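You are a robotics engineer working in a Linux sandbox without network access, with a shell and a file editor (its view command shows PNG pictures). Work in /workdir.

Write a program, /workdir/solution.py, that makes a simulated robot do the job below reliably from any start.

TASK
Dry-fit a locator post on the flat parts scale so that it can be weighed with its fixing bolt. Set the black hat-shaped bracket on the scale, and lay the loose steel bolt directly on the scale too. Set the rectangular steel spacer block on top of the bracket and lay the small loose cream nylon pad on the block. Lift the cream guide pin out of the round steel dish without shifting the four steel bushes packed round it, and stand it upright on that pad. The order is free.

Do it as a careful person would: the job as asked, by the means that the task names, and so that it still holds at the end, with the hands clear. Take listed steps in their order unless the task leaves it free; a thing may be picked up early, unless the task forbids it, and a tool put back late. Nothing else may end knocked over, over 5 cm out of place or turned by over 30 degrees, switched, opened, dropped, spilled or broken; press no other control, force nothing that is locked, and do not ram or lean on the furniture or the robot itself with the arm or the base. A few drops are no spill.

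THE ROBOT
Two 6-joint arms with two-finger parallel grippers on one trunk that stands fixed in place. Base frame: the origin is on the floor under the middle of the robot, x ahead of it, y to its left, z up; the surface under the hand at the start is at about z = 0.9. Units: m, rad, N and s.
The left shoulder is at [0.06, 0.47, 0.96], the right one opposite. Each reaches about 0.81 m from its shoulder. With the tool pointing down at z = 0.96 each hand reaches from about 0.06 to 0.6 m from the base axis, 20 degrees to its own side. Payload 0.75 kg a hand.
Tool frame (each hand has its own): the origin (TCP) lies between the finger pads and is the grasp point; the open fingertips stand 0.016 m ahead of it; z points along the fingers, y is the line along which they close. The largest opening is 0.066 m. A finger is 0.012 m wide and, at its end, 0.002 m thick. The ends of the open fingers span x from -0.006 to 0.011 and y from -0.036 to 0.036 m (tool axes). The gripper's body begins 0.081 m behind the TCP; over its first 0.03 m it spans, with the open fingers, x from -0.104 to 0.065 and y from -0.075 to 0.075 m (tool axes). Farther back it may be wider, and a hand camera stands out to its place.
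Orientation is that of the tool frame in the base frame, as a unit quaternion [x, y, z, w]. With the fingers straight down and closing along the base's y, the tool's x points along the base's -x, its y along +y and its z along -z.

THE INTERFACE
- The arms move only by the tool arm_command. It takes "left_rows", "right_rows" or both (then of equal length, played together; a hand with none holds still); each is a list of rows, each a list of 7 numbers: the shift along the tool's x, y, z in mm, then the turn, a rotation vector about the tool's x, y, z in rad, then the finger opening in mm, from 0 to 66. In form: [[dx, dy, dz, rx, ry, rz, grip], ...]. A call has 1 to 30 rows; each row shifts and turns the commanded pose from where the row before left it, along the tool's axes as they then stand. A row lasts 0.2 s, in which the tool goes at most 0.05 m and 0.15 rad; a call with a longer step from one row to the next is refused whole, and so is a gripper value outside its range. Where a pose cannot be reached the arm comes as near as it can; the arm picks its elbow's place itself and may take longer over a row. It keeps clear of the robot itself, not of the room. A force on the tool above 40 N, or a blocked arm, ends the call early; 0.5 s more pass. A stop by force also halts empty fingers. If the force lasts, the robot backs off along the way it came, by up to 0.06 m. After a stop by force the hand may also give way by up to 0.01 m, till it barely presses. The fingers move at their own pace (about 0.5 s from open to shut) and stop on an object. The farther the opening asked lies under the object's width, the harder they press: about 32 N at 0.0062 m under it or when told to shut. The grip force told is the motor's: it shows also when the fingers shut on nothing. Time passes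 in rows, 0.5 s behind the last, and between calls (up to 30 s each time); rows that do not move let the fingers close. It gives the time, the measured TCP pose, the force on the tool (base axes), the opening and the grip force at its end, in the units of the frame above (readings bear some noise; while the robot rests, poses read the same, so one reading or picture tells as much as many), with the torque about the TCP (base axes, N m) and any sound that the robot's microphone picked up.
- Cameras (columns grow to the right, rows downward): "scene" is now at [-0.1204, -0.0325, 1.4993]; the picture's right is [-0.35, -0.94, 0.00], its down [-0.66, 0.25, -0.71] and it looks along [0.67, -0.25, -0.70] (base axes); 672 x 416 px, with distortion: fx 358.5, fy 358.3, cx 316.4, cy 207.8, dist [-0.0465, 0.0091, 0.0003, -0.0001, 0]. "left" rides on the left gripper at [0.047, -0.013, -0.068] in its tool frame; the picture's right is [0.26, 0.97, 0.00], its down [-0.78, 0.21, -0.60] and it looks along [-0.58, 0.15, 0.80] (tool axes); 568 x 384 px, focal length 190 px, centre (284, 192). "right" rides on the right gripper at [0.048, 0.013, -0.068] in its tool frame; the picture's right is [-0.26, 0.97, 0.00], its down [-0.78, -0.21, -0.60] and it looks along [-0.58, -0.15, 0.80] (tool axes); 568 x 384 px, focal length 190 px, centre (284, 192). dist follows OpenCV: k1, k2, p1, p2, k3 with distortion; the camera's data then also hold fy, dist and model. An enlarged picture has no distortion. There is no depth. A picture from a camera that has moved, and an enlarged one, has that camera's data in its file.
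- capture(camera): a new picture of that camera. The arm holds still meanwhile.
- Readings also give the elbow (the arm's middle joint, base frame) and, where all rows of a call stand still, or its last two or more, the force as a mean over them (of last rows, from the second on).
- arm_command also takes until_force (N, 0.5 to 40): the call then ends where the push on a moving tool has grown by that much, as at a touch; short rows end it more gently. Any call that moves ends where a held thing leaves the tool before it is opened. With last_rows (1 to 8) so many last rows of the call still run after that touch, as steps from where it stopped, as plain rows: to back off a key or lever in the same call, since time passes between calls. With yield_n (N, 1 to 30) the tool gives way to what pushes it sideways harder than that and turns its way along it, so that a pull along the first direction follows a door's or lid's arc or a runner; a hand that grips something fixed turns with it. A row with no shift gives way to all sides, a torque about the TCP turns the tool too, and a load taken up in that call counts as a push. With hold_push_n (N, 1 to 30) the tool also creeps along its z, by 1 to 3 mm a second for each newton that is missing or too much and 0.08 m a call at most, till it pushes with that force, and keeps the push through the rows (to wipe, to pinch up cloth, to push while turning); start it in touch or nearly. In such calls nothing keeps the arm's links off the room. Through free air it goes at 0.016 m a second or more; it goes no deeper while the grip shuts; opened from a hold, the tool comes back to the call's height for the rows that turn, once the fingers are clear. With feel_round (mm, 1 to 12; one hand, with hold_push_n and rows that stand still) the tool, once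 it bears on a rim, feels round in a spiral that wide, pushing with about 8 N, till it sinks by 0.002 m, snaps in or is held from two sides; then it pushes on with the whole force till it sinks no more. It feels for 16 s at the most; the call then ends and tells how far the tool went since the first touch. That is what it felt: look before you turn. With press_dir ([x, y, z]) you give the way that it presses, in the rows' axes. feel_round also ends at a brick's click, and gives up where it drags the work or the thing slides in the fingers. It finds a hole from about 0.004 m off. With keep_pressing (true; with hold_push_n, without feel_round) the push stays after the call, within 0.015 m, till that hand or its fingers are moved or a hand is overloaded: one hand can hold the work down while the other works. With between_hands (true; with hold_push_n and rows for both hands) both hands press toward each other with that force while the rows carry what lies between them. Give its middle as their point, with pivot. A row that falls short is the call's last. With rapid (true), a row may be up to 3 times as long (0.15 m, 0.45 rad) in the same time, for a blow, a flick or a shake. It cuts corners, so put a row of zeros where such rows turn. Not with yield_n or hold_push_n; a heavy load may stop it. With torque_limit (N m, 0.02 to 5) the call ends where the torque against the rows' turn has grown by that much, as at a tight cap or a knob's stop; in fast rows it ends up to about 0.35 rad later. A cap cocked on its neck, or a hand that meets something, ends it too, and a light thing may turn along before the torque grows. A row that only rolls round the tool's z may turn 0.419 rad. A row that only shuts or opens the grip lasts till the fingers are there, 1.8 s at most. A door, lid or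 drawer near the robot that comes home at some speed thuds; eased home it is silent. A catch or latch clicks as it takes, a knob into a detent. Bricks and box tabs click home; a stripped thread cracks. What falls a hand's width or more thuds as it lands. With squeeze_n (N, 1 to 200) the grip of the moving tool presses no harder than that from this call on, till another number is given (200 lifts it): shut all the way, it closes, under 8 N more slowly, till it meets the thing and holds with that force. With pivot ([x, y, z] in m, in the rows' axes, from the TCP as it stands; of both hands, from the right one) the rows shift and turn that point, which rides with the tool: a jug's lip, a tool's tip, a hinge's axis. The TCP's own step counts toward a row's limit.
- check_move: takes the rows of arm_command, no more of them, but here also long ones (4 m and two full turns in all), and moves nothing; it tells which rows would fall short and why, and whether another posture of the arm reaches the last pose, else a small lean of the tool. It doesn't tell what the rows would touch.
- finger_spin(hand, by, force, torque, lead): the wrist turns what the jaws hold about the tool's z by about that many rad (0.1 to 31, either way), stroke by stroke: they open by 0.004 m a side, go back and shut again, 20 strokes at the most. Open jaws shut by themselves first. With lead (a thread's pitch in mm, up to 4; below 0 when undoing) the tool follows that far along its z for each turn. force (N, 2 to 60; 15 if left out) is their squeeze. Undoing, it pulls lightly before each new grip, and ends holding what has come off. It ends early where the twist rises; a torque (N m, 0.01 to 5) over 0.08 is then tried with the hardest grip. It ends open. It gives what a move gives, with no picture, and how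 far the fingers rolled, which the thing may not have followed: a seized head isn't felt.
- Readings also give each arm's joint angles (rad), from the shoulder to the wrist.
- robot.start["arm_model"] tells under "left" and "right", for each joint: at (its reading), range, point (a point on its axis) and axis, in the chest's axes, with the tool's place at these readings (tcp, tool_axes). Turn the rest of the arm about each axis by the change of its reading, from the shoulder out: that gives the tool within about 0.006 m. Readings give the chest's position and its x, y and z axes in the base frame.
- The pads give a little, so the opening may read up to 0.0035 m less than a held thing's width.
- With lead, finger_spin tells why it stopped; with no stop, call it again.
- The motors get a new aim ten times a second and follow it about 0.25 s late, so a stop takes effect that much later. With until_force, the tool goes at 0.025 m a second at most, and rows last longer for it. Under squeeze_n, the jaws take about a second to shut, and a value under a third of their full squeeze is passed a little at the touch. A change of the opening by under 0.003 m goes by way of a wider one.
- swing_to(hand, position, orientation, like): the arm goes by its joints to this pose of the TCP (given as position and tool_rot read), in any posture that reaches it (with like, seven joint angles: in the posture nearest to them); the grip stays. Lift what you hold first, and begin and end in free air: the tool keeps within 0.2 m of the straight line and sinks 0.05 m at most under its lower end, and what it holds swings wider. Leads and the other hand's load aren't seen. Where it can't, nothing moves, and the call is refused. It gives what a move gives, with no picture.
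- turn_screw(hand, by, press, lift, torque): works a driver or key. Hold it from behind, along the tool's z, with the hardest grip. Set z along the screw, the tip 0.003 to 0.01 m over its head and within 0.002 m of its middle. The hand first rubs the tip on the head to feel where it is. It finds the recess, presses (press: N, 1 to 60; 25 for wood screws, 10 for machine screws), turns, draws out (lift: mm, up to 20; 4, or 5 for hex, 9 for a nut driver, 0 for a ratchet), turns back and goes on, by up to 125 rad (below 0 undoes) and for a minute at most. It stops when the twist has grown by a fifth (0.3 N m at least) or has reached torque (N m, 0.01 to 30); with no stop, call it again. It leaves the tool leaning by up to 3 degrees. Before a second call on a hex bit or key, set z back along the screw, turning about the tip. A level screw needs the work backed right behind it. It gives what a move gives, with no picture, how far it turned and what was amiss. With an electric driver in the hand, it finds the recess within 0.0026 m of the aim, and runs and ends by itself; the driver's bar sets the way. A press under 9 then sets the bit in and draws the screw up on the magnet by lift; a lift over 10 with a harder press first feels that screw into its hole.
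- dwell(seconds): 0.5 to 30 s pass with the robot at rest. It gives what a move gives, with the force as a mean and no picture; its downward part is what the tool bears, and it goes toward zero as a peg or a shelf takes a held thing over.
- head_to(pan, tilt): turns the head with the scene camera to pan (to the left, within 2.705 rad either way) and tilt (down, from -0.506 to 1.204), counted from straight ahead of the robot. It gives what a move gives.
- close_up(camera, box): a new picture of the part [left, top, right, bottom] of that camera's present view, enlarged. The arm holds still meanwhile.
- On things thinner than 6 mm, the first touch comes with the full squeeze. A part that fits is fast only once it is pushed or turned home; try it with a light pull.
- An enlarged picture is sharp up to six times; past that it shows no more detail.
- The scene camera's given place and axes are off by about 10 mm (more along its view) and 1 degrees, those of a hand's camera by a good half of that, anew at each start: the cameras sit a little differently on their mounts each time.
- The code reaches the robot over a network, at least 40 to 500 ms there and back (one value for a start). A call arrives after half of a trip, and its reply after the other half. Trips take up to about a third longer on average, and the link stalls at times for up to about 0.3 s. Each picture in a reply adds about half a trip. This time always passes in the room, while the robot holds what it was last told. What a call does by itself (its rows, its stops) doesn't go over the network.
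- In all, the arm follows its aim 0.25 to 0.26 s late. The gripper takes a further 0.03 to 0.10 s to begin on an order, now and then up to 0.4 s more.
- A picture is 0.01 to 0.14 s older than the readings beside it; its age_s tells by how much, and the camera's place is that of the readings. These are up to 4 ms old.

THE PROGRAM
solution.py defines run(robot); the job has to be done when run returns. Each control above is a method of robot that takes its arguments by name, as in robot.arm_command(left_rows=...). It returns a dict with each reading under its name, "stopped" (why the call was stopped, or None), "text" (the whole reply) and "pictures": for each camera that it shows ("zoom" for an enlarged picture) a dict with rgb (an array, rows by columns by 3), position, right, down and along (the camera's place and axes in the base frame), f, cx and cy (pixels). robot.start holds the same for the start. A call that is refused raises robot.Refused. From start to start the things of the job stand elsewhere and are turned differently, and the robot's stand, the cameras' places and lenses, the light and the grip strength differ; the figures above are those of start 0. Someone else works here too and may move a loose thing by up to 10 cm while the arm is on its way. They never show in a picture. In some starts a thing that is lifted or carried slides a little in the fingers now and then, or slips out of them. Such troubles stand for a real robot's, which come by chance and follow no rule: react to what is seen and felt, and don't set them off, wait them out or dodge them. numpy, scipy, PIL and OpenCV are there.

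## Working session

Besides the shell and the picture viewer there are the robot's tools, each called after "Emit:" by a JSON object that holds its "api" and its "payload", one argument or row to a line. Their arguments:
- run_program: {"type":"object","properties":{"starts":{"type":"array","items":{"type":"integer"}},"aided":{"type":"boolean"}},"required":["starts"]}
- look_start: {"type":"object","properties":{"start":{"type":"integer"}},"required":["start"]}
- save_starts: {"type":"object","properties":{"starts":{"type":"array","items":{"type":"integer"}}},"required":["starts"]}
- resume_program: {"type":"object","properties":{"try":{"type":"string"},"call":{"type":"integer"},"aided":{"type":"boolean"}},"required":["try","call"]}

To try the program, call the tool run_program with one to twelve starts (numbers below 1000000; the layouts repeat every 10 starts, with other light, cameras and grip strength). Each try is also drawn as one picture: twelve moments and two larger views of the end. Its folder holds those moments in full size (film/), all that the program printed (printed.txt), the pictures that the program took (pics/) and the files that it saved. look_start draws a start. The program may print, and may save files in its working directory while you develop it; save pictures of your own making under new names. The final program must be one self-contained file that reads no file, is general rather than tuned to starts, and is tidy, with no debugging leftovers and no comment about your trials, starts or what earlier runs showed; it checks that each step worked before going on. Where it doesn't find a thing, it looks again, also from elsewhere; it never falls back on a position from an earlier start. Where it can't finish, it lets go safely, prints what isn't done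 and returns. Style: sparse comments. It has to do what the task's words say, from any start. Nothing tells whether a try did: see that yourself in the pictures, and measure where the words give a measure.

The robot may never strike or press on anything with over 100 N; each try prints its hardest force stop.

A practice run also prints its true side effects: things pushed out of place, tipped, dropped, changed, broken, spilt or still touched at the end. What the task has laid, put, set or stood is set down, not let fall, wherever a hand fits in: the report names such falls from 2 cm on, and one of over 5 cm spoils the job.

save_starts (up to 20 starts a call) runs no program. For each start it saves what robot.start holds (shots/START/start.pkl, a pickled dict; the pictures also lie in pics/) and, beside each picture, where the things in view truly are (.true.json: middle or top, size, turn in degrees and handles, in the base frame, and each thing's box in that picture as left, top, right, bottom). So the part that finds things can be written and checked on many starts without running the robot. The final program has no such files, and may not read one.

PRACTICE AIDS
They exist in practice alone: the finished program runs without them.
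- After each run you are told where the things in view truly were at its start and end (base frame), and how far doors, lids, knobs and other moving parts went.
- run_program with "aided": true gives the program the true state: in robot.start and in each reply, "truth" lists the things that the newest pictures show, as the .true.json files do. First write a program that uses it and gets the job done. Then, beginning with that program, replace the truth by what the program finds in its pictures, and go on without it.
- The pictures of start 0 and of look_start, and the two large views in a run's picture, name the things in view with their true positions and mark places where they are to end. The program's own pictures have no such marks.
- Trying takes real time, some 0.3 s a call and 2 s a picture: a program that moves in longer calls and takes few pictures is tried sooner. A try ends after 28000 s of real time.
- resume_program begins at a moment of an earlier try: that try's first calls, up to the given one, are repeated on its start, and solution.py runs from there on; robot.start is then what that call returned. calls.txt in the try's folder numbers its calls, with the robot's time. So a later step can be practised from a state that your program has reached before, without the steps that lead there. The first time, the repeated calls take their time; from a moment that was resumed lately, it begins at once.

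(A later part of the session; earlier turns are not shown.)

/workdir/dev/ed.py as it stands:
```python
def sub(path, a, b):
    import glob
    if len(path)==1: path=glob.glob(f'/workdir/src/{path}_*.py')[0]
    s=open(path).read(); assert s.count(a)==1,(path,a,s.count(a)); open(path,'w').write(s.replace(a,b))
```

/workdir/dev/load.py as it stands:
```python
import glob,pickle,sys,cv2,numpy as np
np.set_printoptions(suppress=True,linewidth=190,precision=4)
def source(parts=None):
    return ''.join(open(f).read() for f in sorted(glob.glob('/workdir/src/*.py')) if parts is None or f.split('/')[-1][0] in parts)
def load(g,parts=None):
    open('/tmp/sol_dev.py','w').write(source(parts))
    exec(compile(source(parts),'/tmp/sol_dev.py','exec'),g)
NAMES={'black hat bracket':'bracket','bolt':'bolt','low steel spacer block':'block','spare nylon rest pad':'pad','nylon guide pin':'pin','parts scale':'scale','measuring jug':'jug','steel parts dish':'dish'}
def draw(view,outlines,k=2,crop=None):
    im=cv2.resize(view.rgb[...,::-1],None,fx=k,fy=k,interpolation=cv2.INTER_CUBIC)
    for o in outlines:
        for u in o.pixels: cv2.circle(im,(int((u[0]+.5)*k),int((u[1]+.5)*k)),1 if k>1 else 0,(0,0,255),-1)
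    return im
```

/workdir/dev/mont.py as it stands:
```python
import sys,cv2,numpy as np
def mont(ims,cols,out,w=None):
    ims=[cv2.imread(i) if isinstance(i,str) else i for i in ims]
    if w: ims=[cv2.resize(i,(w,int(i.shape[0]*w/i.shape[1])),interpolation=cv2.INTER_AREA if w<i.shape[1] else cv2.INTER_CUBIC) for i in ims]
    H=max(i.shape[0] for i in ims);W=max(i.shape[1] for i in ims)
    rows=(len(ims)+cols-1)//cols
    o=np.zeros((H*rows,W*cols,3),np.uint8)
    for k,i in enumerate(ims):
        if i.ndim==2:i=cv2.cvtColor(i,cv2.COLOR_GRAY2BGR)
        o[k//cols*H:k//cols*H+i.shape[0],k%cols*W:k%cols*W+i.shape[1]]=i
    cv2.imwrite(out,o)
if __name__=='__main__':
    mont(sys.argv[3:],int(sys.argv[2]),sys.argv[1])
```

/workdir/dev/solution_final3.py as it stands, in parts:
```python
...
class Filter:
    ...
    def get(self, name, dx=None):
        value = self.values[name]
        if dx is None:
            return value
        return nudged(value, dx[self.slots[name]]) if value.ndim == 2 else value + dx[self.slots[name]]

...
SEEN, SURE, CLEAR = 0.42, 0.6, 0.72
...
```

View /workdir/view/m94.png

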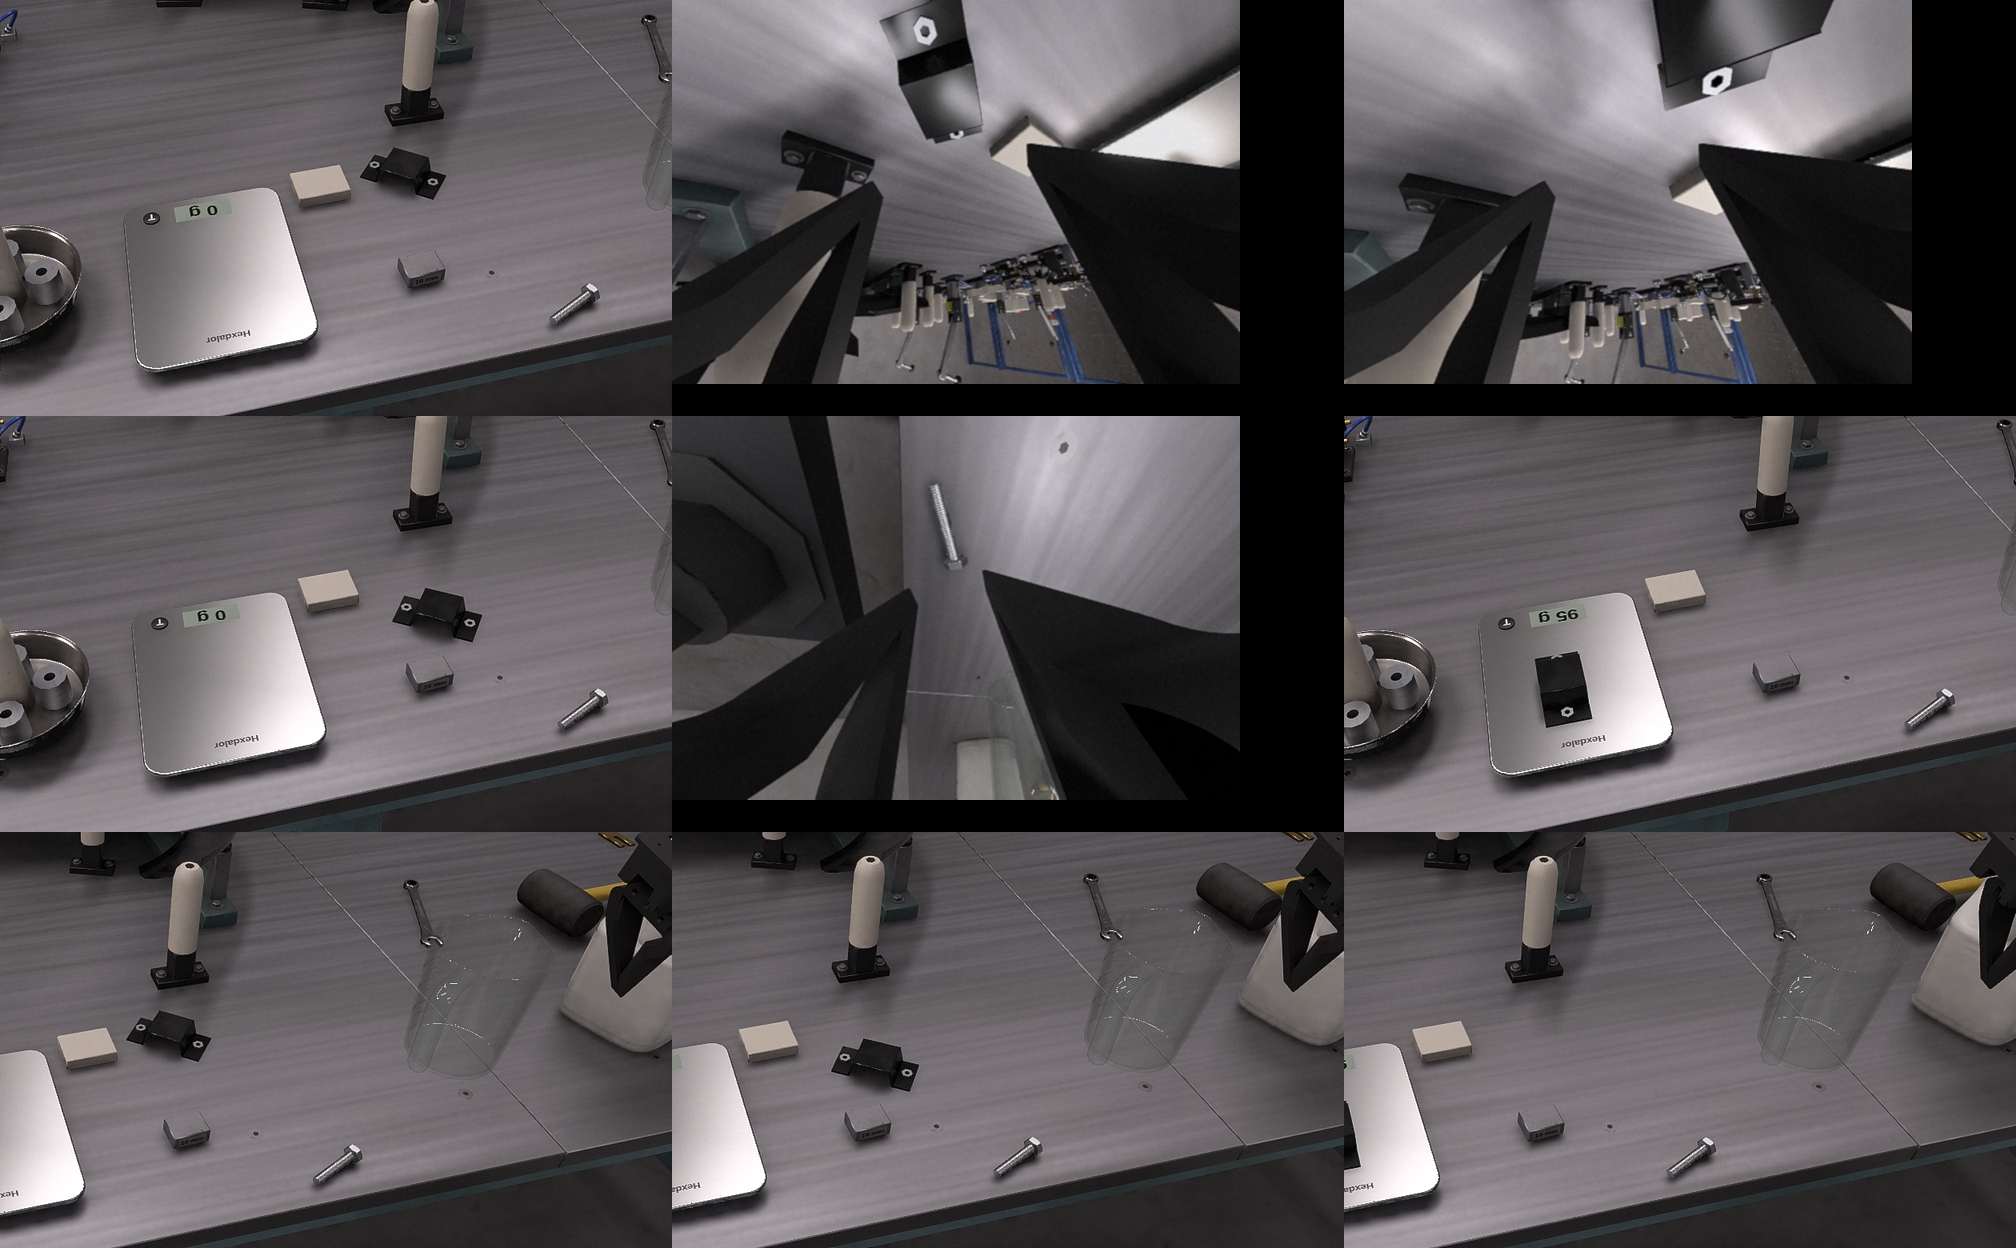

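```bash
cd /workdir && cat dev/replay2.py; cat src/b_*.py
```

```text
"""python3 dev/replay2.py RUN LOG_RUN [last picture number]: replay from saved pictures alone; moves are taken as ideal"""
import sys,pickle,cv2,os,glob,shutil,json,numpy as np
sys.path.insert(0,'/workdir/dev')
from load import source
class End(BaseException): pass
def picture(f):
    return dict(json.load(open(f[:-4]+'.json')),rgb=cv2.imread(f)[...,::-1].copy())
def replay(run,logrun,upto=9999,echo=True,first=0,setup=None):
    g={}; src=source()+open('/workdir/dev/hooks.py').read(); open('/tmp/sol_dev.py','w').write(src); exec(compile(src,'/tmp/sol_dev.py','exec'),g)
    shutil.rmtree('/tmp/fit',ignore_errors=True); os.makedirs('/tmp/fit')
    G=g['_G']; G.update(replay=True,draw='/tmp/fit',echo=echo)
    files=[f for f in sorted(glob.glob(run+'/pics/*.png')) if first<int(os.path.basename(f)[:3])]
    class Log: log=[0]; truth={}
    G['log']=Log
    class R:
        class Refused(Exception): pass
        start=pickle.load(open(logrun+'/log.pkl','rb'))[0][2]
        def next(s,kind):
            if not files or int(os.path.basename(files[0])[:3])>upto: raise End
            if not files[0].endswith(kind+'.png'): print('DIVERGED at',files[0],'wanted',kind); raise End
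            f=files.pop(0); Log.log=[0]*(int(os.path.basename(f)[:3])+1); return dict(pictures={kind:picture(f)})
        def capture(s,camera): return s.next(camera)
        def close_up(s,camera,box): return s.next('zoom')
        def head_to(s,**k): pass
    A=g['Arm']; job=g['job']=g['Job'](R()); w=job.world
    def drive(s,path,paces,free=True): s.q=np.array(path[-1]); s.aim=s.q
    def swing(s,T): s.q=s.aim=s.joints(T)
    def fingers(s,opening,squeeze=200):
        s.grip=min(opening,g['WIDEST'])
        if opening>0: s.opening=s.grip
        elif not w.held(s): s.opening=G['width']-0.0012
    tr=g['Planner'].transfer
    def transfer(s,*a):
        r=tr(s,*a)
        if r: G['width']=r[1].width
        return r
    hv=g['World'].hand_view
    def hand_view(s,arm):
        q=arm.q; v=hv(s,arm); d=1000*g['norm'](arm.pose(q)[:3,3]-arm.pose(arm.q)[:3,3]); a=np.abs(q-arm.q).max()
        if d>5 or a>.05: g['_say'](f'OFF {d:.0f}mm {a:.2f}rad')
        G['view']=v; return v
    A.drive,A.swing,A.fingers,g['Planner'].transfer,g['World'].hand_view=drive,swing,fingers,transfer,hand_view
    if setup: setup(g,job)
    try: job.work()
    except End: pass
    return g
if __name__=='__main__':
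    replay(sys.argv[1],sys.argv[2],int(sys.argv[3]) if len(sys.argv)>3 else 9999)
    import resource; print('peak MB',resource.getrusage(resource.RUSAGE_SELF).ru_maxrss//1024)
# ---------------------------------------------------------------- pictures

def lens(fx, fy, cx, cy):
    return np.array([(fx, 0, cx), (0, fy, cy), (0, 0, 1)])


class View:
    """A picture with its lens, and the edges in it."""

    BINS = 12

    def __init__(self, picture, arm=None):
        self.arm = arm
        self.rgb = picture["rgb"]
        self.height, self.width = self.rgb.shape[:2]
        u, _, v = np.linalg.svd(np.array([picture["right"], picture["down"], picture["along"]]).T)
        self.told = pose(picture["position"], u @ v)
        self.focal = np.array([picture["f"], picture.get("fy", picture["f"])])
        self.centre = np.array([picture["cx"], picture["cy"]]) - 0.5
        self.dist = np.array(picture.get("dist", np.zeros(5)))
        self.image = cv2.GaussianBlur(self.rgb.astype(np.float32), (0, 0), 0.7) + 20
        self.oriented = None
        self.fields, self.plans = {}, {}

    def pixels(self, points):
        q = points[..., :2] / np.maximum(points[..., 2:], 1e-3)
        if self.dist.any():
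            r2 = (q * q).sum(-1, keepdims=True).clip(0, 3)
            q = q * (1 + self.dist[0] * r2 + self.dist[1] * r2 * r2)
        return q * self.focal + self.centre

    def shows(self, points):
        u = self.pixels(points)
        return (points[..., 2] > 0.01) & (u > 3).all(-1) & (u < (self.width - 4, self.height - 4)).all(-1)

    def off_centre(self, point):
        return norm(self.pixels(point) / (self.width, self.height) - 0.5)

    def ground(self, camera, u, z):
        """Where the rays through the pixels u meet the level z; far off where they don't."""
        rays = level((np.atleast_2d(u) - self.centre) / self.focal, 1.0) @ camera[:3, :3].T
        return camera[:3, 3] + rays * ((camera[2, 3] - z) / np.maximum(-rays[:, 2:], 1e-3))

    def from_above(self, camera, z, size):
        """The level z as seen from the same place looking straight down, size metres to the pixel."""
        if (z, size) not in self.plans:
            corners = self.ground(camera, lattice((0, self.width), (0, self.height), (0, 0), 1e4)[:, :2], z)[:, :2]
            low = np.maximum(corners.min(0), WORKSPACE[0] - 0.15)
            high = np.minimum(corners.max(0), WORKSPACE[1] + 0.15)
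            if (high - low < 0.1).any():
                return None
            axes = np.array([(0, -1, 0), (-1, 0, 0), (0, 0, -1)])
            f, (cy, cx) = (camera[2, 3] - z) / size, (high - camera[:2, 3]) / size
            rows, columns = np.ceil((high - low) / size).astype(int).tolist()
            maps = cv2.initUndistortRectifyMap(lens(*self.focal, *self.centre), self.dist, axes @ camera[:3, :3],
                                               lens(f, f, cx, cy), (columns, rows), cv2.CV_32FC1)
            rgb = cv2.remap(self.rgb, *maps, cv2.INTER_LINEAR, borderMode=cv2.BORDER_REPLICATE)
            self.plans = {(z, size): View(dict(rgb=rgb, position=camera[:3, 3], right=axes[0], down=axes[1],
                                               along=axes[2], f=f, cx=cx + 0.5, cy=cy + 0.5))}
        return self.plans[z, size]

    def field(self, slack):
        """For each direction, how much more of an edge lies within slack pixels than round about, in percent."""
        if self.oriented is None:
            gx, gy = (cv2.Sobel(np.log(self.image), cv2.CV_32F, *d, scale=0.25) for d in ((1, 0), (0, 1)))
            xx, yy, xy = (gx * gx).mean(2), (gy * gy).mean(2), (gx * gy).mean(2)
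            strength = (np.sqrt(xx + yy) - 0.02).clip(0)
            strength /= strength + 0.06
            angle = np.arctan2(2 * xy, xx - yy)
            along = (0.5 + 0.5 * np.cos(angle - b * 2 * np.pi / self.BINS) for b in range(self.BINS))
            self.oriented = [np.uint8(250 * strength * cv2.pow(share, 8) + 0.5) for share in along]
        if slack not in self.fields:
            disk = cv2.getStructuringElement(cv2.MORPH_ELLIPSE, (2 * slack + 1,) * 2)
            maps = (cv2.GaussianBlur(cv2.dilate(m, disk) / np.float32(2.5), (0, 0), 0.6 * slack) for m in self.oriented)
            maps = np.array([np.int8(np.rint(m - 0.7 * cv2.blur(m, (8 * slack + 17,) * 2))) for m in maps])
            maps[:, [0, -1]] = maps[:, :, [0, -1]] = 0
            self.fields[slack] = maps
        return self.fields[slack]

    def bins(self, normals):
        return np.round(np.arctan2(normals[:, 1], normals[:, 0]) * self.BINS / np.pi).astype(int) % self.BINS

    def response(self, slack, u, normals):
        columns = (u[..., 0] + 0.5).clip(0, self.width - 1).astype(int)
        rows = (u[..., 1] + 0.5).clip(0, self.height - 1).astype(int)
        return self.field(slack).take((self.bins(normals) * self.height + rows) * self.width + columns) / 100

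    def edges(self, u, normals, reach):
        """The offset to the best edge along each normal, and a weight that is zero where there is none."""
        steps = np.arange(-np.ceil(reach) - 2, np.ceil(reach) + 3)
        profile = 0
        for aside in (-1.5, 0, 1.5):
            line = (u + aside * normals[:, ::-1] * (1, -1))[:, None] + steps[:, None] * normals[:, None]
            profile += cv2.remap(self.image, line.astype(np.float32), None, cv2.INTER_LINEAR,
                                 borderMode=cv2.BORDER_REPLICATE) / 3
        slope = np.sqrt(((profile[:, 2:] - profile[:, :-2]) ** 2).mean(2))
        a, b, c, steps = slope[:, :-2], slope[:, 1:-1], slope[:, 2:], steps[2:-2]
        contrast = b / profile[:, 2:-2].mean(2)
        contrast[(b < a) | (b <= c) | (contrast < 0.03)] = 0
        best = np.arange(len(u)), (contrast / (contrast + 0.12) * np.exp(-1.4 * (steps / reach) ** 2)).argmax(1)
        a, b, c, contrast = a[best], b[best], c[best], contrast[best]
        fraction = np.clip(0.5 * (a - c) / np.minimum(a - 2 * b + c, -1e-6), -0.5, 0.5)
        return steps[best[1]] + fraction, contrast / (contrast + 0.06)


class Outline:
    """The edge points of one body that a view shows, and how they move with the body's own twist."""

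    def __init__(self, view, shape, seen, screens=()):
        self.seen = seen
        k = shape.seen_from(inv(seen)[:3, 3])
        k = k[view.shows(apply(seen, shape.points[k]))]
        for screen, S, margin in screens:
            k = k[~screen.hides(inv(S)[:3, 3], apply(inv(S) @ seen, shape.points[k]), margin)]
        self.points = shape.points[k]
        at = apply(seen, self.points)
        self.pixels = view.pixels(at)
        along = view.pixels(at + 1e-5 * shape.tangents[k] @ seen[:3, :3].T) - self.pixels
        self.lengths = np.minimum(norm(along) / 1e-5 * shape.step, 8)
        self.normals = unit(along)[:, ::-1] * (1, -1)
        self.zoom = view.focal[0] / at[:, 2]
        across = self.normals * self.zoom[:, None]
        pull = np.c_[across, -(across * at[:, :2]).sum(1) / at[:, 2]] @ seen[:3, :3]
        self.slopes = np.c_[pull, np.cross(self.points, pull) * (1, 1, not shape.round)]
        self.length = self.lengths.sum()

    def sample(self, most):
        """Indices spread evenly over the outline's length."""
        marks = np.linspace(0, self.length, int(np.clip(self.length / 6, 6, most)) + 2)[1:-1]
        return np.searchsorted(np.cumsum(self.lengths), marks)


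class Fit:
    """Fits bodies to a view's edges. layout(dx) gives their poses in the camera's frame, screens are what
    else may hide them, and root is a square root of the covariance that dx has beforehand."""

    SHORTEST = 25

    def __init__(self, view, shapes, layout, root, screens=()):
        self.view, self.shapes, self.layout, self.root, self.screens = view, shapes, layout, root, list(screens)
        self.z = np.zeros(root.shape[1])
        self.information = np.eye(len(self.z))
        self.linearise()
        self.seek()
        for reach in (5, 4, 3, 2, 2):
            self.refine(reach)
        self.shift = root @ self.z
        self.outlines = self.project()
        self.agreement = np.array([self.agrees(outline) for outline in self.outlines])

    def linearise(self):
        dx = self.root @ self.z
        back = np.linalg.inv(self.layout(dx))
        change = np.array([back @ self.layout(dx + step) for step in 1e-6 * np.eye(len(dx))]) / 1e-6
        self.rates = change[:, :, (0, 1, 2, 2, 0, 1), (3, 3, 3, 1, 2, 0)].transpose(1, 2, 0) @ self.root

    def project(self):
        bodies = [(shape, T, 0.0005) for shape, T in zip(self.shapes, self.layout(self.root @ self.z))]
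        return [Outline(self.view, shape, T, bodies[:i] + bodies[i + 1:] + self.screens)
                for i, (shape, T, _) in enumerate(bodies)]

    def usable(self):
        return [(o, rate) for o, rate in zip(self.project(), self.rates) if o.length > self.SHORTEST]

    def seek(self, count=2000, keep=40):
        """A random search along the directions that move the outlines by more than a few pixels."""
        moves = [o.slopes @ rate / np.sqrt(len(o.points)) for o, rate in self.usable()]
        if not moves:
            return
        _, spread, directions = np.linalg.svd(np.vstack(moves), full_matrices=False)
        if spread[0] < 3.5:
            return
        directions = directions[spread > 0.8][:10]
        random = np.random.default_rng(0)
        trials = 1.3 * random.normal(size=(count, len(directions)))
        trials[0] = 0
        for slack in [s for s in (12, 8, 4) for _ in range(2) if s < 1.5 * spread[0]] + [2, 2, 2]:
            scores, used = 0.0, 0
            for outline, rate in self.usable():
                k = outline.sample(70)
                moved = (trials @ directions - self.z) @ rate.T
                points = outline.points[k] + moved[:, None, :3] + np.cross(moved[:, None, 3:], outline.points[k])
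                u = self.view.pixels(apply(outline.seen, points))
                scores, used = scores + self.view.response(slack, u, outline.normals[k]).sum(1), used + len(k)
            best = trials[np.argsort(0.004 * (trials ** 2).sum(1) - scores / max(used, 1))[:keep]]
            self.z = best[0] @ directions
            a, b, c = best[random.integers(0, keep, (3, count))]
            trials = a + 0.5 * (b - c) + 0.025 * slack * random.normal(size=a.shape) * random.random((count, 1))
            trials[:keep] = best
        self.linearise()

    def refine(self, reach):
        parts = []
        for outline, rate in self.usable():
            offsets, weights = self.view.edges(outline.pixels, outline.normals, reach + 0.0005 * outline.zoom.mean())
            # Neighbouring points err alike, so a whole outline counts as a few dozen at the most.
            weights *= outline.lengths / max(12, outline.length / 40)
            parts.append((outline.slopes @ rate, offsets, weights, np.hypot(0.6, 0.0004 * outline.zoom)))
        if not parts:
            return
        slopes, offsets, weights, noise = map(np.concatenate, zip(*parts))
        step = np.zeros(len(self.z))
        for share in (1.0, 0.6, 0.4, 0.3):
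            width = np.maximum(share * reach, 1.5 * noise)
            w = weights / (1 + ((offsets - slopes @ step) / width) ** 2) ** 2 * (1.5 / width) ** 2
            self.information = np.eye(len(step)) + slopes.T @ (slopes * w[:, None])
            step = np.linalg.solve(self.information, slopes.T @ (w * offsets) - self.z)
        self.z = self.z + step

    def agrees(self, outline):
        """The share of an outline that lies on edges of its own direction; nan if too little shows."""
        if outline.length <= self.SHORTEST:
            return np.nan
        slack = 1 + 0.0006 * outline.zoom
        aside = outline.normals[:, ::-1] * (2, -2)
        (a, wa), (b, wb) = (self.view.edges(outline.pixels + s * aside, outline.normals, slack.mean() + 1)
                            for s in SIDES)
        found = (abs(a + b) < 2 * slack) & (abs(a - b) < 1.2) & (wa > 0) & (wb > 0)
        return found @ outline.lengths / outline.length

    def covariance(self):
        return self.root @ np.linalg.solve(self.information, self.root.T)


def sweep(view, camera, shape, turns, floor, wanted):
    """Slide the shape over the level floor in each of its turns; gives the best (score, pose) pairs."""
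    tall = shape.depth(turns[0])
    size = np.clip(norm(shape.half[:2]) / 40, 0.00125, 0.0025)
    plan = view.from_above(camera, floor + tall, size)
    if plan is None:
        return []
    rows, columns = np.mgrid[:plan.height:2, :plan.width:2]
    spots = plan.ground(plan.told, np.c_[columns.ravel(), rows.ravel()], floor + tall)
    allowed = view.shows(apply(inv(camera), spots))
    allowed[allowed] = wanted(spots[allowed])
    spots, allowed = spots.reshape(*rows.shape, 3), allowed.reshape(rows.shape)
    cell = int(np.clip(0.0028 * plan.focal[0] / tall, 6, 80))
    margin = 2 * cell
    field = np.pad(plan.field(2), ((0, 0), (margin, margin), (margin, margin)))
    windows = np.lib.stride_tricks.sliding_window_view(field, (margin, margin), (1, 2))[..., ::2, ::2]
    scores, best = np.zeros(rows.shape, np.float32), np.zeros(rows.shape, int)
    for i, j in itertools.product(range(0, len(rows), cell), range(0, len(rows[0]), cell)):
        part = np.s_[i:i + cell, j:j + cell]
        if not allowed[part].any():
            continue
        down, right = np.argwhere(allowed[part]).mean(0).astype(int)
        for n, R in enumerate(turns):
            outline = Outline(plan, shape, inv(plan.told) @ pose(spots[part][down, right], R))
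            if outline.length > 2 * Fit.SHORTEST:
                k = outline.sample(60)
                u, v = (outline.pixels[k].round().astype(int) + margin - (2 * right, 2 * down)).T
                score = windows[plan.bins(outline.normals[k]), v, u].mean(0)[:len(rows) - i, :len(rows[0]) - j] / 100
                best[part][score > scores[part]] = n
                scores[part] = np.maximum(scores[part], score * allowed[part])
    peaks = np.argwhere((scores == cv2.dilate(scores, np.ones((13, 13)))) & (scores > 0.15))
    hits = [(scores[i, j], pose(spots[i, j], turns[best[i, j]])) for i, j in peaks]
    return sorted(hits, key=lambda hit: -hit[0])[:8]


def tinted_spot(view, camera, shape, wanted):
    """Where on the bench a clear, greenish body stands out most: (score, pose)."""
    tint = np.log(cv2.GaussianBlur(view.image, (0, 0), 3)) @ (-0.7, 1.0, -0.3)
    spots = lattice(*WORKSPACE.T, (BENCH + shape.half[2],) * 2, 0.007)
    spots = spots[wanted(spots) & view.shows(apply(inv(camera), spots))]
    hull = np.r_[level(ring(0.048, 16), -shape.half[2]), level(ring(0.06, 16), shape.half[2])]
    best = (-1, None)
    for spot in spots:
        u = view.pixels(apply(inv(camera), hull + spot))
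        u = cv2.convexHull(u.astype(np.float32))[:, 0]
        u = np.vstack([u + share * (np.roll(u, 1, 0) - u) for share in (0, 0.3, 0.6)])
        u = (u + np.multiply.outer(SIDES, 6 * unit(u - u.mean(0)))).astype(int)
        inside, outside = tint[u[..., 1].clip(0, view.height - 1), u[..., 0].clip(0, view.width - 1)]
        score = (inside - outside).clip(-0.015, 0.015).mean()
        if score > best[0]:
            best = (score, pose(spot))
    return best
```

Emit:
{"api": "save_starts", "payload": {
  "starts": [90,93,94]
}}

```text
shots/90: start.pkl, pics/000_scene.true.json, pics/000_right.true.json, pics/000_left.true.json
shots/93: start.pkl, pics/000_scene.true.json, pics/000_right.true.json, pics/000_left.true.json
shots/94: start.pkl, pics/000_scene.true.json, pics/000_right.true.json, pics/000_left.true.json
```

```bash
cd /workdir && sed -i "s#start=pickle.load(open(logrun+'/log.pkl','rb'))\[0\]\[2\]#start=pickle.load(open(logrun+'/start.pkl','rb')) if 'shots' in logrun else pickle.load(open(logrun+'/log.pkl','rb'))[0][2]#" dev/replay2.py && python3 dev/replay2.py runs/024_start94 shots/94 106 2>&1 | tail -42 | cut -c1-190
```

```text
[54] see right  scale 0.65 other post 0.72 pad 0.88 block 0.83 bracket 0.88 | tool moved [-0.3 -0.  -0.3][-0.  -0.   0.1]
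[58] see right  scale 1.00 post 0.81 pad 1.00 block 0.62 bracket 0.92 inhand[-0.4  0.  -0.1][-0.2  0.3 -0.1] | tool moved [ 0.2 -0.1 -0.2][-0.  0. -0.]
[58] plan bracket right cost 0.1 (0.0) w 0.0428 [ 479.  -294.1  965.3] pitch 22 yaw 56 -> [419.2 -38.2 943.8] pitch 22 yaw 0
[61] see right  scale 0.92 dish 0.86 bracket 0.92 inhand[ 0.1 -0.   0. ][-0.  -0.1  0.1] | tool moved [-1.   1.3 -0.1][ 0.2 -0.4  0. ]
[63] see right  scale 0.82 bracket 0.88 inhand[ 0. -0.  0.][-0.  -0.1  0. ] | tool moved [-0.3  0.3 -0.3][ 0.   0.2 -0. ]
[66] see right  scale 0.74 bracket 0.89 inhand[-0.  0.  0.][-0.  -0.1 -0.1] | tool moved [-0.   0.1 -0.1][-0. -0.  0.]
[70] see right  scale 0.86 dish 0.94 pad 0.95 block 0.90 bracket 0.89 | tool moved [-0.1 -0.1  0.6][-0.   0.2 -0.1]
[70] plan bolt right cost 1.2 (0.1) w 0.0096 [ 319.4 -385.7  919. ] pitch 0 yaw -67 -> [408.7 -98.6 936.9] pitch -0 yaw 0
[74] see right  bolt 0.44 | tool moved [-1.2 -0.6 -0.3][0. 0. 0.]
[74] see right  bolt 0.60 | tool moved [-0.3 -0.2 -0.6][ 0. -0.  0.]
[74] see right  bolt 0.59 | tool moved [-0.2 -0.1 -0.1][0. 0. 0.]
[74] TROUBLE the bolt is not where it was
the bolt is not where it was
[77] see head  dish 0.95 pin 0.88
[78] see head  scale 0.90 post 0.64 pad 0.93 block 0.84 bracket 0.80
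[79] see head  scale 1.00 pad 0.98 block 0.72
[80] see head  scale 0.98 pad 0.88 bracket 0.88
[81] see head  scale 0.97 dish 0.95 pin 0.92
[84] see head  scale 0.87 dish 0.89 pin 0.79 post 0.89 pad 0.87 block 0.66 bracket 0.87
[84] see head  scale 0.89 dish 0.91 pin 0.87 other post 0.77 pad 0.84 bracket 0.85
[84] see head  scale 0.98 post 0.87 pad 0.85 block 0.69 bracket 0.93
[84] see head  bolt 0.62
[85] see head  bolt 0.86
[85] see head  bolt 0.85
[85] see head  bolt 0.48
[87] see head  bolt 0.55
[87] see head  bolt 0.54
[87] plan bolt right cost 1.3 (0.1) w 0.0096 [ 319.8 -386.7  919. ] pitch -0 yaw -67 -> [408.9 -99.2 936.8] pitch -0 yaw 0
[91] see right  bolt 0.59 | tool moved [-0.1 -0.1 -0.2][0.  0.  0.1]
[91] see right  bolt 0.65 | tool moved [-0.1 -0.1 -0.4][ 0.  0. -0.]
[91] see right  bolt 0.65 | tool moved [-0. -0. -0.][0. 0. 0.]
[93] see right  bolt 0.60 | tool moved [ 0.  0. -0.][-0.  0.  0.]
[93] see right  bolt 0.48 | tool moved [-0.  -0.  -0.3][ 0.  0. -0.]
[93] see right  bolt 0.61 | tool moved [0. 0. 0.][0. 0. 0.]
[97] see right  bolt 0.67 | tool moved [ 0.   0.1 -0. ][0. 0. 0.]
[97] see right  bolt 0.57 | tool moved [ 0.  -0.  -0.1][ 0. -0.  0.]
[97] see right  bolt 0.69 | tool moved [0. 0. 0.][ 0.  0. -0.]
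[101] see right  bolt 0.82 inhand[-0.3 -0.9  1.2][ 0.1 -0.7 -0.7] | tool moved [0. 0. 0.][ 0.  0. -0.]
[101] plan bolt right cost 1.2 (0.0) w 0.0084 [ 321.1 -387.   960.3] pitch -0 yaw -67 -> [409.  -98.3 937.4] pitch -1 yaw 1
[103] see right  scale 1.00 block 0.64 bracket 0.94 bolt 0.91 inhand[ 0.   0.6 -0. ][-0.1  0.6 -0.3] | tool moved [-0.4  0.3  0.4][-0.1 -0.  -0. ]
[106] see right  scale 1.00 block 0.78 bracket 0.95 bolt 0.92 inhand[ 0.2  0.2 -0.6][-0.   0.7 -0.2] | tool moved [ 0.   0.  -0.1][-0.1 -0.1 -0. ]
peak MB 252
```

```bash
cd /workdir && python3 - <<'E'
import cv2,numpy as np,glob,re
ims=[]
for n in (74,91,93,97):
    a=cv2.imread(f'/tmp/fit/{n:03d}.jpg'); b=cv2.resize(cv2.imread(f'runs/024_start94/pics/{n:03d}_right.png'),None,fx=2,fy=2,interpolation=cv2.INTER_CUBIC)
    ims.append(np.vstack([a[0:420,400:720],b[0:420,400:720]]))
cv2.imwrite('view/b94.png',np.hstack(ims))
for f in sorted(glob.glob('runs/0[12]*/trace.txt')):
    L=open(f).read().split('\n'); out=[]; on=False; last=None
    for l in L:
        if ' plan ' in l: on=' plan bolt' in l
        if 'fingers (0.0' in l and l.split('(')[1].startswith('0.0,'): on=False
        m=re.match(r'\[(\d+)\] see (right|left).* bolt (\d\.\d\d)(\[.*?\])?( inhand)?',l)
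        if on and m and not m[5]:
            if m[1]!=last: out.append(m[3])
            else: out[-1]+='/'+m[3]
            last=m[1]
    if out and min(float(o.split('/')[0]) for o in out)<0.62: print(f.split('/')[1],*out[:6])
E
```

```text
011_start1 0.52 0.63 0.77 0.79 0.74 0.82
011_start2 0.58/0.57/0.56 0.77 0.81 0.63/0.61/0.61
011_start3 0.60/0.66/0.60 0.87 0.77 0.93
011_start6 0.60/0.58/0.57 0.73 0.86 0.89
012_start12 0.54/0.54/0.54 0.89 0.88 0.62/0.64/0.62
012_start9 0.47/0.66/0.65 0.54/0.55/0.56 0.67/0.75/0.75 0.97
013_start20 0.64/0.62/0.62 0.61/0.63/0.61 0.75 0.77
013_start26 0.57/0.70/0.71 0.64/0.62/0.62 0.75 0.89
013_start27 0.83 0.83 0.81 0.61/0.62/0.59
013_start29 0.46/0.49/0.56 0.57/0.72/0.77 0.78 0.67/0.67/0.71
014_start30 0.57/0.51/0.47 0.01/0.11/0.10 0.49/0.50/0.47/0.48/0.82/0.81 0.08/0.31/0.22 0.43/0.45/0.57/0.57/0.56/0.62/0.43/0.45/0.57/0.56/0.48/0.46 0.48/0.49/0.51/0.52/0.72/0.72/0.58/0.58/0.48/0.49/0.72/0.73/0.58/0.58/0.47/0.48
014_start32 0.45/0.58/0.58 0.54/0.84 0.82 0.57/0.59/0.57 0.82 0.87
014_start33 0.56/0.78 0.79 0.79 0.80
014_start34 0.78 0.61/0.62/0.64 0.70/0.67/0.70 0.69/0.69/0.68
014_start35 0.59/0.61/0.62 0.74 0.82 0.83
014_start37 0.60/0.71/0.71 0.63/0.67/0.66 0.61/0.74/0.71 0.96
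014_start39 0.49/0.63/0.67 0.58/0.66/0.65 0.60/0.76/0.78 0.96
015_start30 0.44/0.42/0.42 0.34/0.44/0.54 0.26/0.40/0.42 0.63/0.62/0.68/0.70 0.31/0.32/0.34 0.52/0.54/0.62/0.62/0.52/0.54/0.50/0.61/0.43/0.52/0.54/0.62/0.62/0.52/0.54/0.50/0.61/0.43/0.56/0.53/0.52/0.52/0.43/0.45/0.51/0.49/0.53/0.56/0.64/0.59/0.55/0.55/0.43/0.44/0.40/0.62/0.61/0.65/0.69
015_start33 0.56/0.78 0.74 0.79 0.76
015_start34 0.63/0.66/0.66 0.59/0.60/0.73 0.64/0.63/0.65 0.73
015_start36 0.60/0.60/0.60 0.67/0.66/0.68 0.72/0.72/0.71 0.55/0.55/0.57
016_start40 0.58/0.61/0.62 0.56/0.54/0.68 0.73 0.78
016_start46 0.60/0.73/0.76 0.11/0.21/0.31 0.73 0.76 0.78 0.73
016_start47 0.77 0.12/0.62/0.63 0.79 0.71/0.70/0.71 0.70/0.70/0.69 0.72/0.72/0.72
016_start48 0.83 0.62/0.60/0.63 0.56/0.66/0.68 0.79
016_start49 0.56/0.55/0.53 0.73 0.81 0.88
016_start50 0.57/0.62/0.61 0.65/0.67/0.70 0.75 0.75
020_start71 0.51 0.47 0.78 0.75 0.68/0.66/0.65 0.54/0.76
022_start80 0.56/0.57/0.63 0.01/0.22/0.12 0.74 0.74 0.76 0.79
022_start83 0.33/0.72/0.75 0.74 0.76 0.74
022_start86 0.73 0.72 0.77 0.59/0.59/0.63
022_start88 0.51/0.70/0.69 0.64/0.65/0.65 0.62/0.65/0.65 0.73 0.75 0.66/0.69/0.71
022_start89 0.57/0.82/0.82 0.84 0.72/0.74/0.73 0.76
```

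View /workdir/view/b94.png

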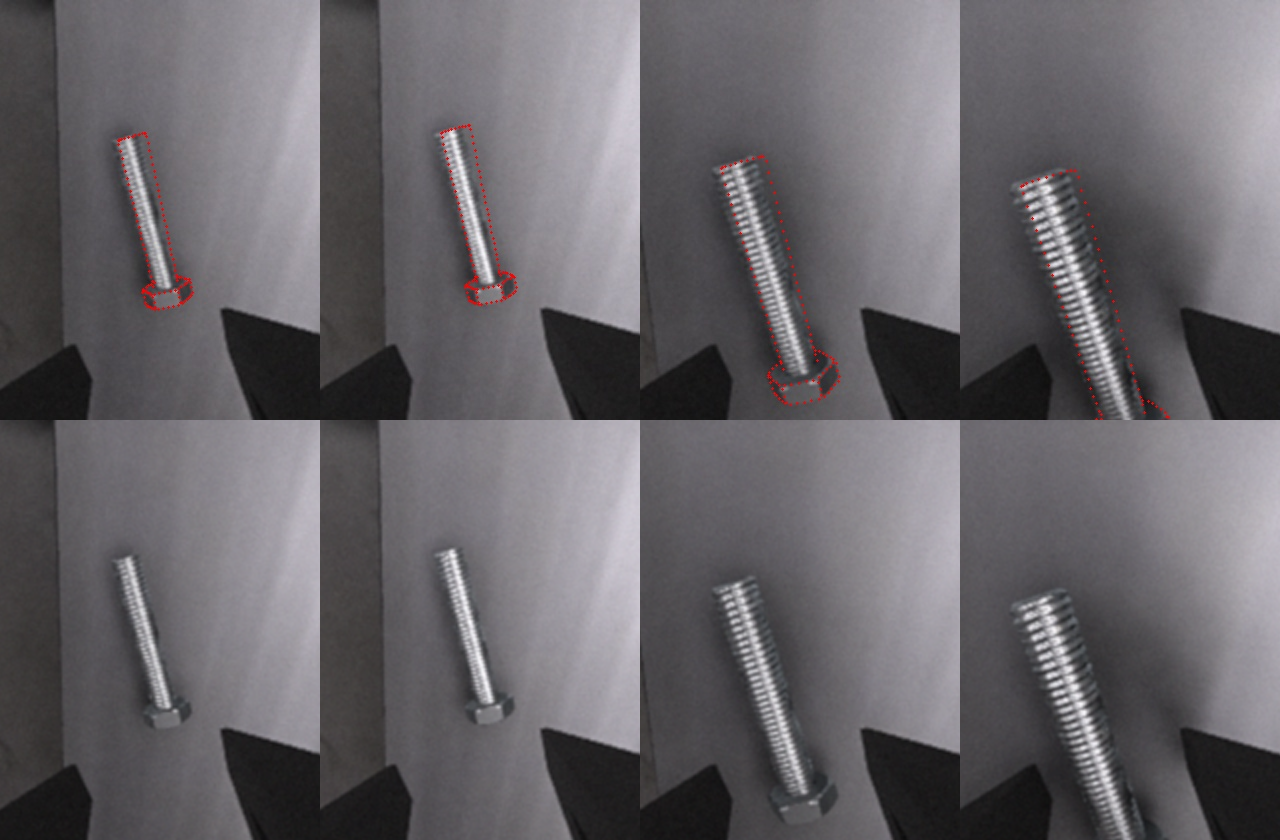

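```bash
cd /workdir && python3 - <<'E'
import glob,re,collections
tot=collections.Counter(); low=collections.defaultdict(list)
for f in sorted(glob.glob('runs/01[2368]*/trace.txt')+glob.glob('runs/02*/trace.txt')):
    seq=collections.defaultdict(list)
    for l in open(f):
        m=re.match(r'\[(\d+)\] see (right|left)',l)
        if m: seq[int(m[1])].append(dict((a,float(b)) for a,b in re.findall(r'(bracket|bolt|block|pad|pin|scale) (\d\.\d\d)',l)))
    for k,v in seq.items():
        if len(v)<3 or len(v)>8: continue
        for n in v[0]:
            w=[x.get(n,0) for x in v[1:]]
            if max(w)>v[0][n]+.15 and .5<max(w)<=.72: print(f.split('/')[1],k,n,v[0][n],w)
E
```

```text
012_start9 42 bolt 0.47 [0.66, 0.65]
016_start47 43 bolt 0.12 [0.62, 0.63]
022_start83 338 pin 0.19 [0.56, 0.37]
022_start84 152 pad 0.4 [0.47, 0.6]
022_start88 40 bolt 0.51 [0.7, 0.69]
```

```bash
cd /workdir && python3 - <<'E'
import sys; sys.path.insert(0,'dev')
from ed import sub
sub('e','SEEN, SURE, CLEAR = 0.42, 0.6, 0.72','SEEN, FAIR, SURE, CLEAR = 0.42, 0.55, 0.6, 0.72')
sub('e','(SURE if name == "bolt" else CLEAR)','(FAIR if name == "bolt" else CLEAR)')
E
R=runs/024_start93/pics; python3 dev/mont.py view/m93.png 3 $R/118_right.png $R/121_right.png $R/135_zoom.png $R/156_zoom.png $R/162_right.png $R/171_zoom.png $R/190_zoom.png $R/194_right.png $R/198_right.png
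```

```text
(no output)
```

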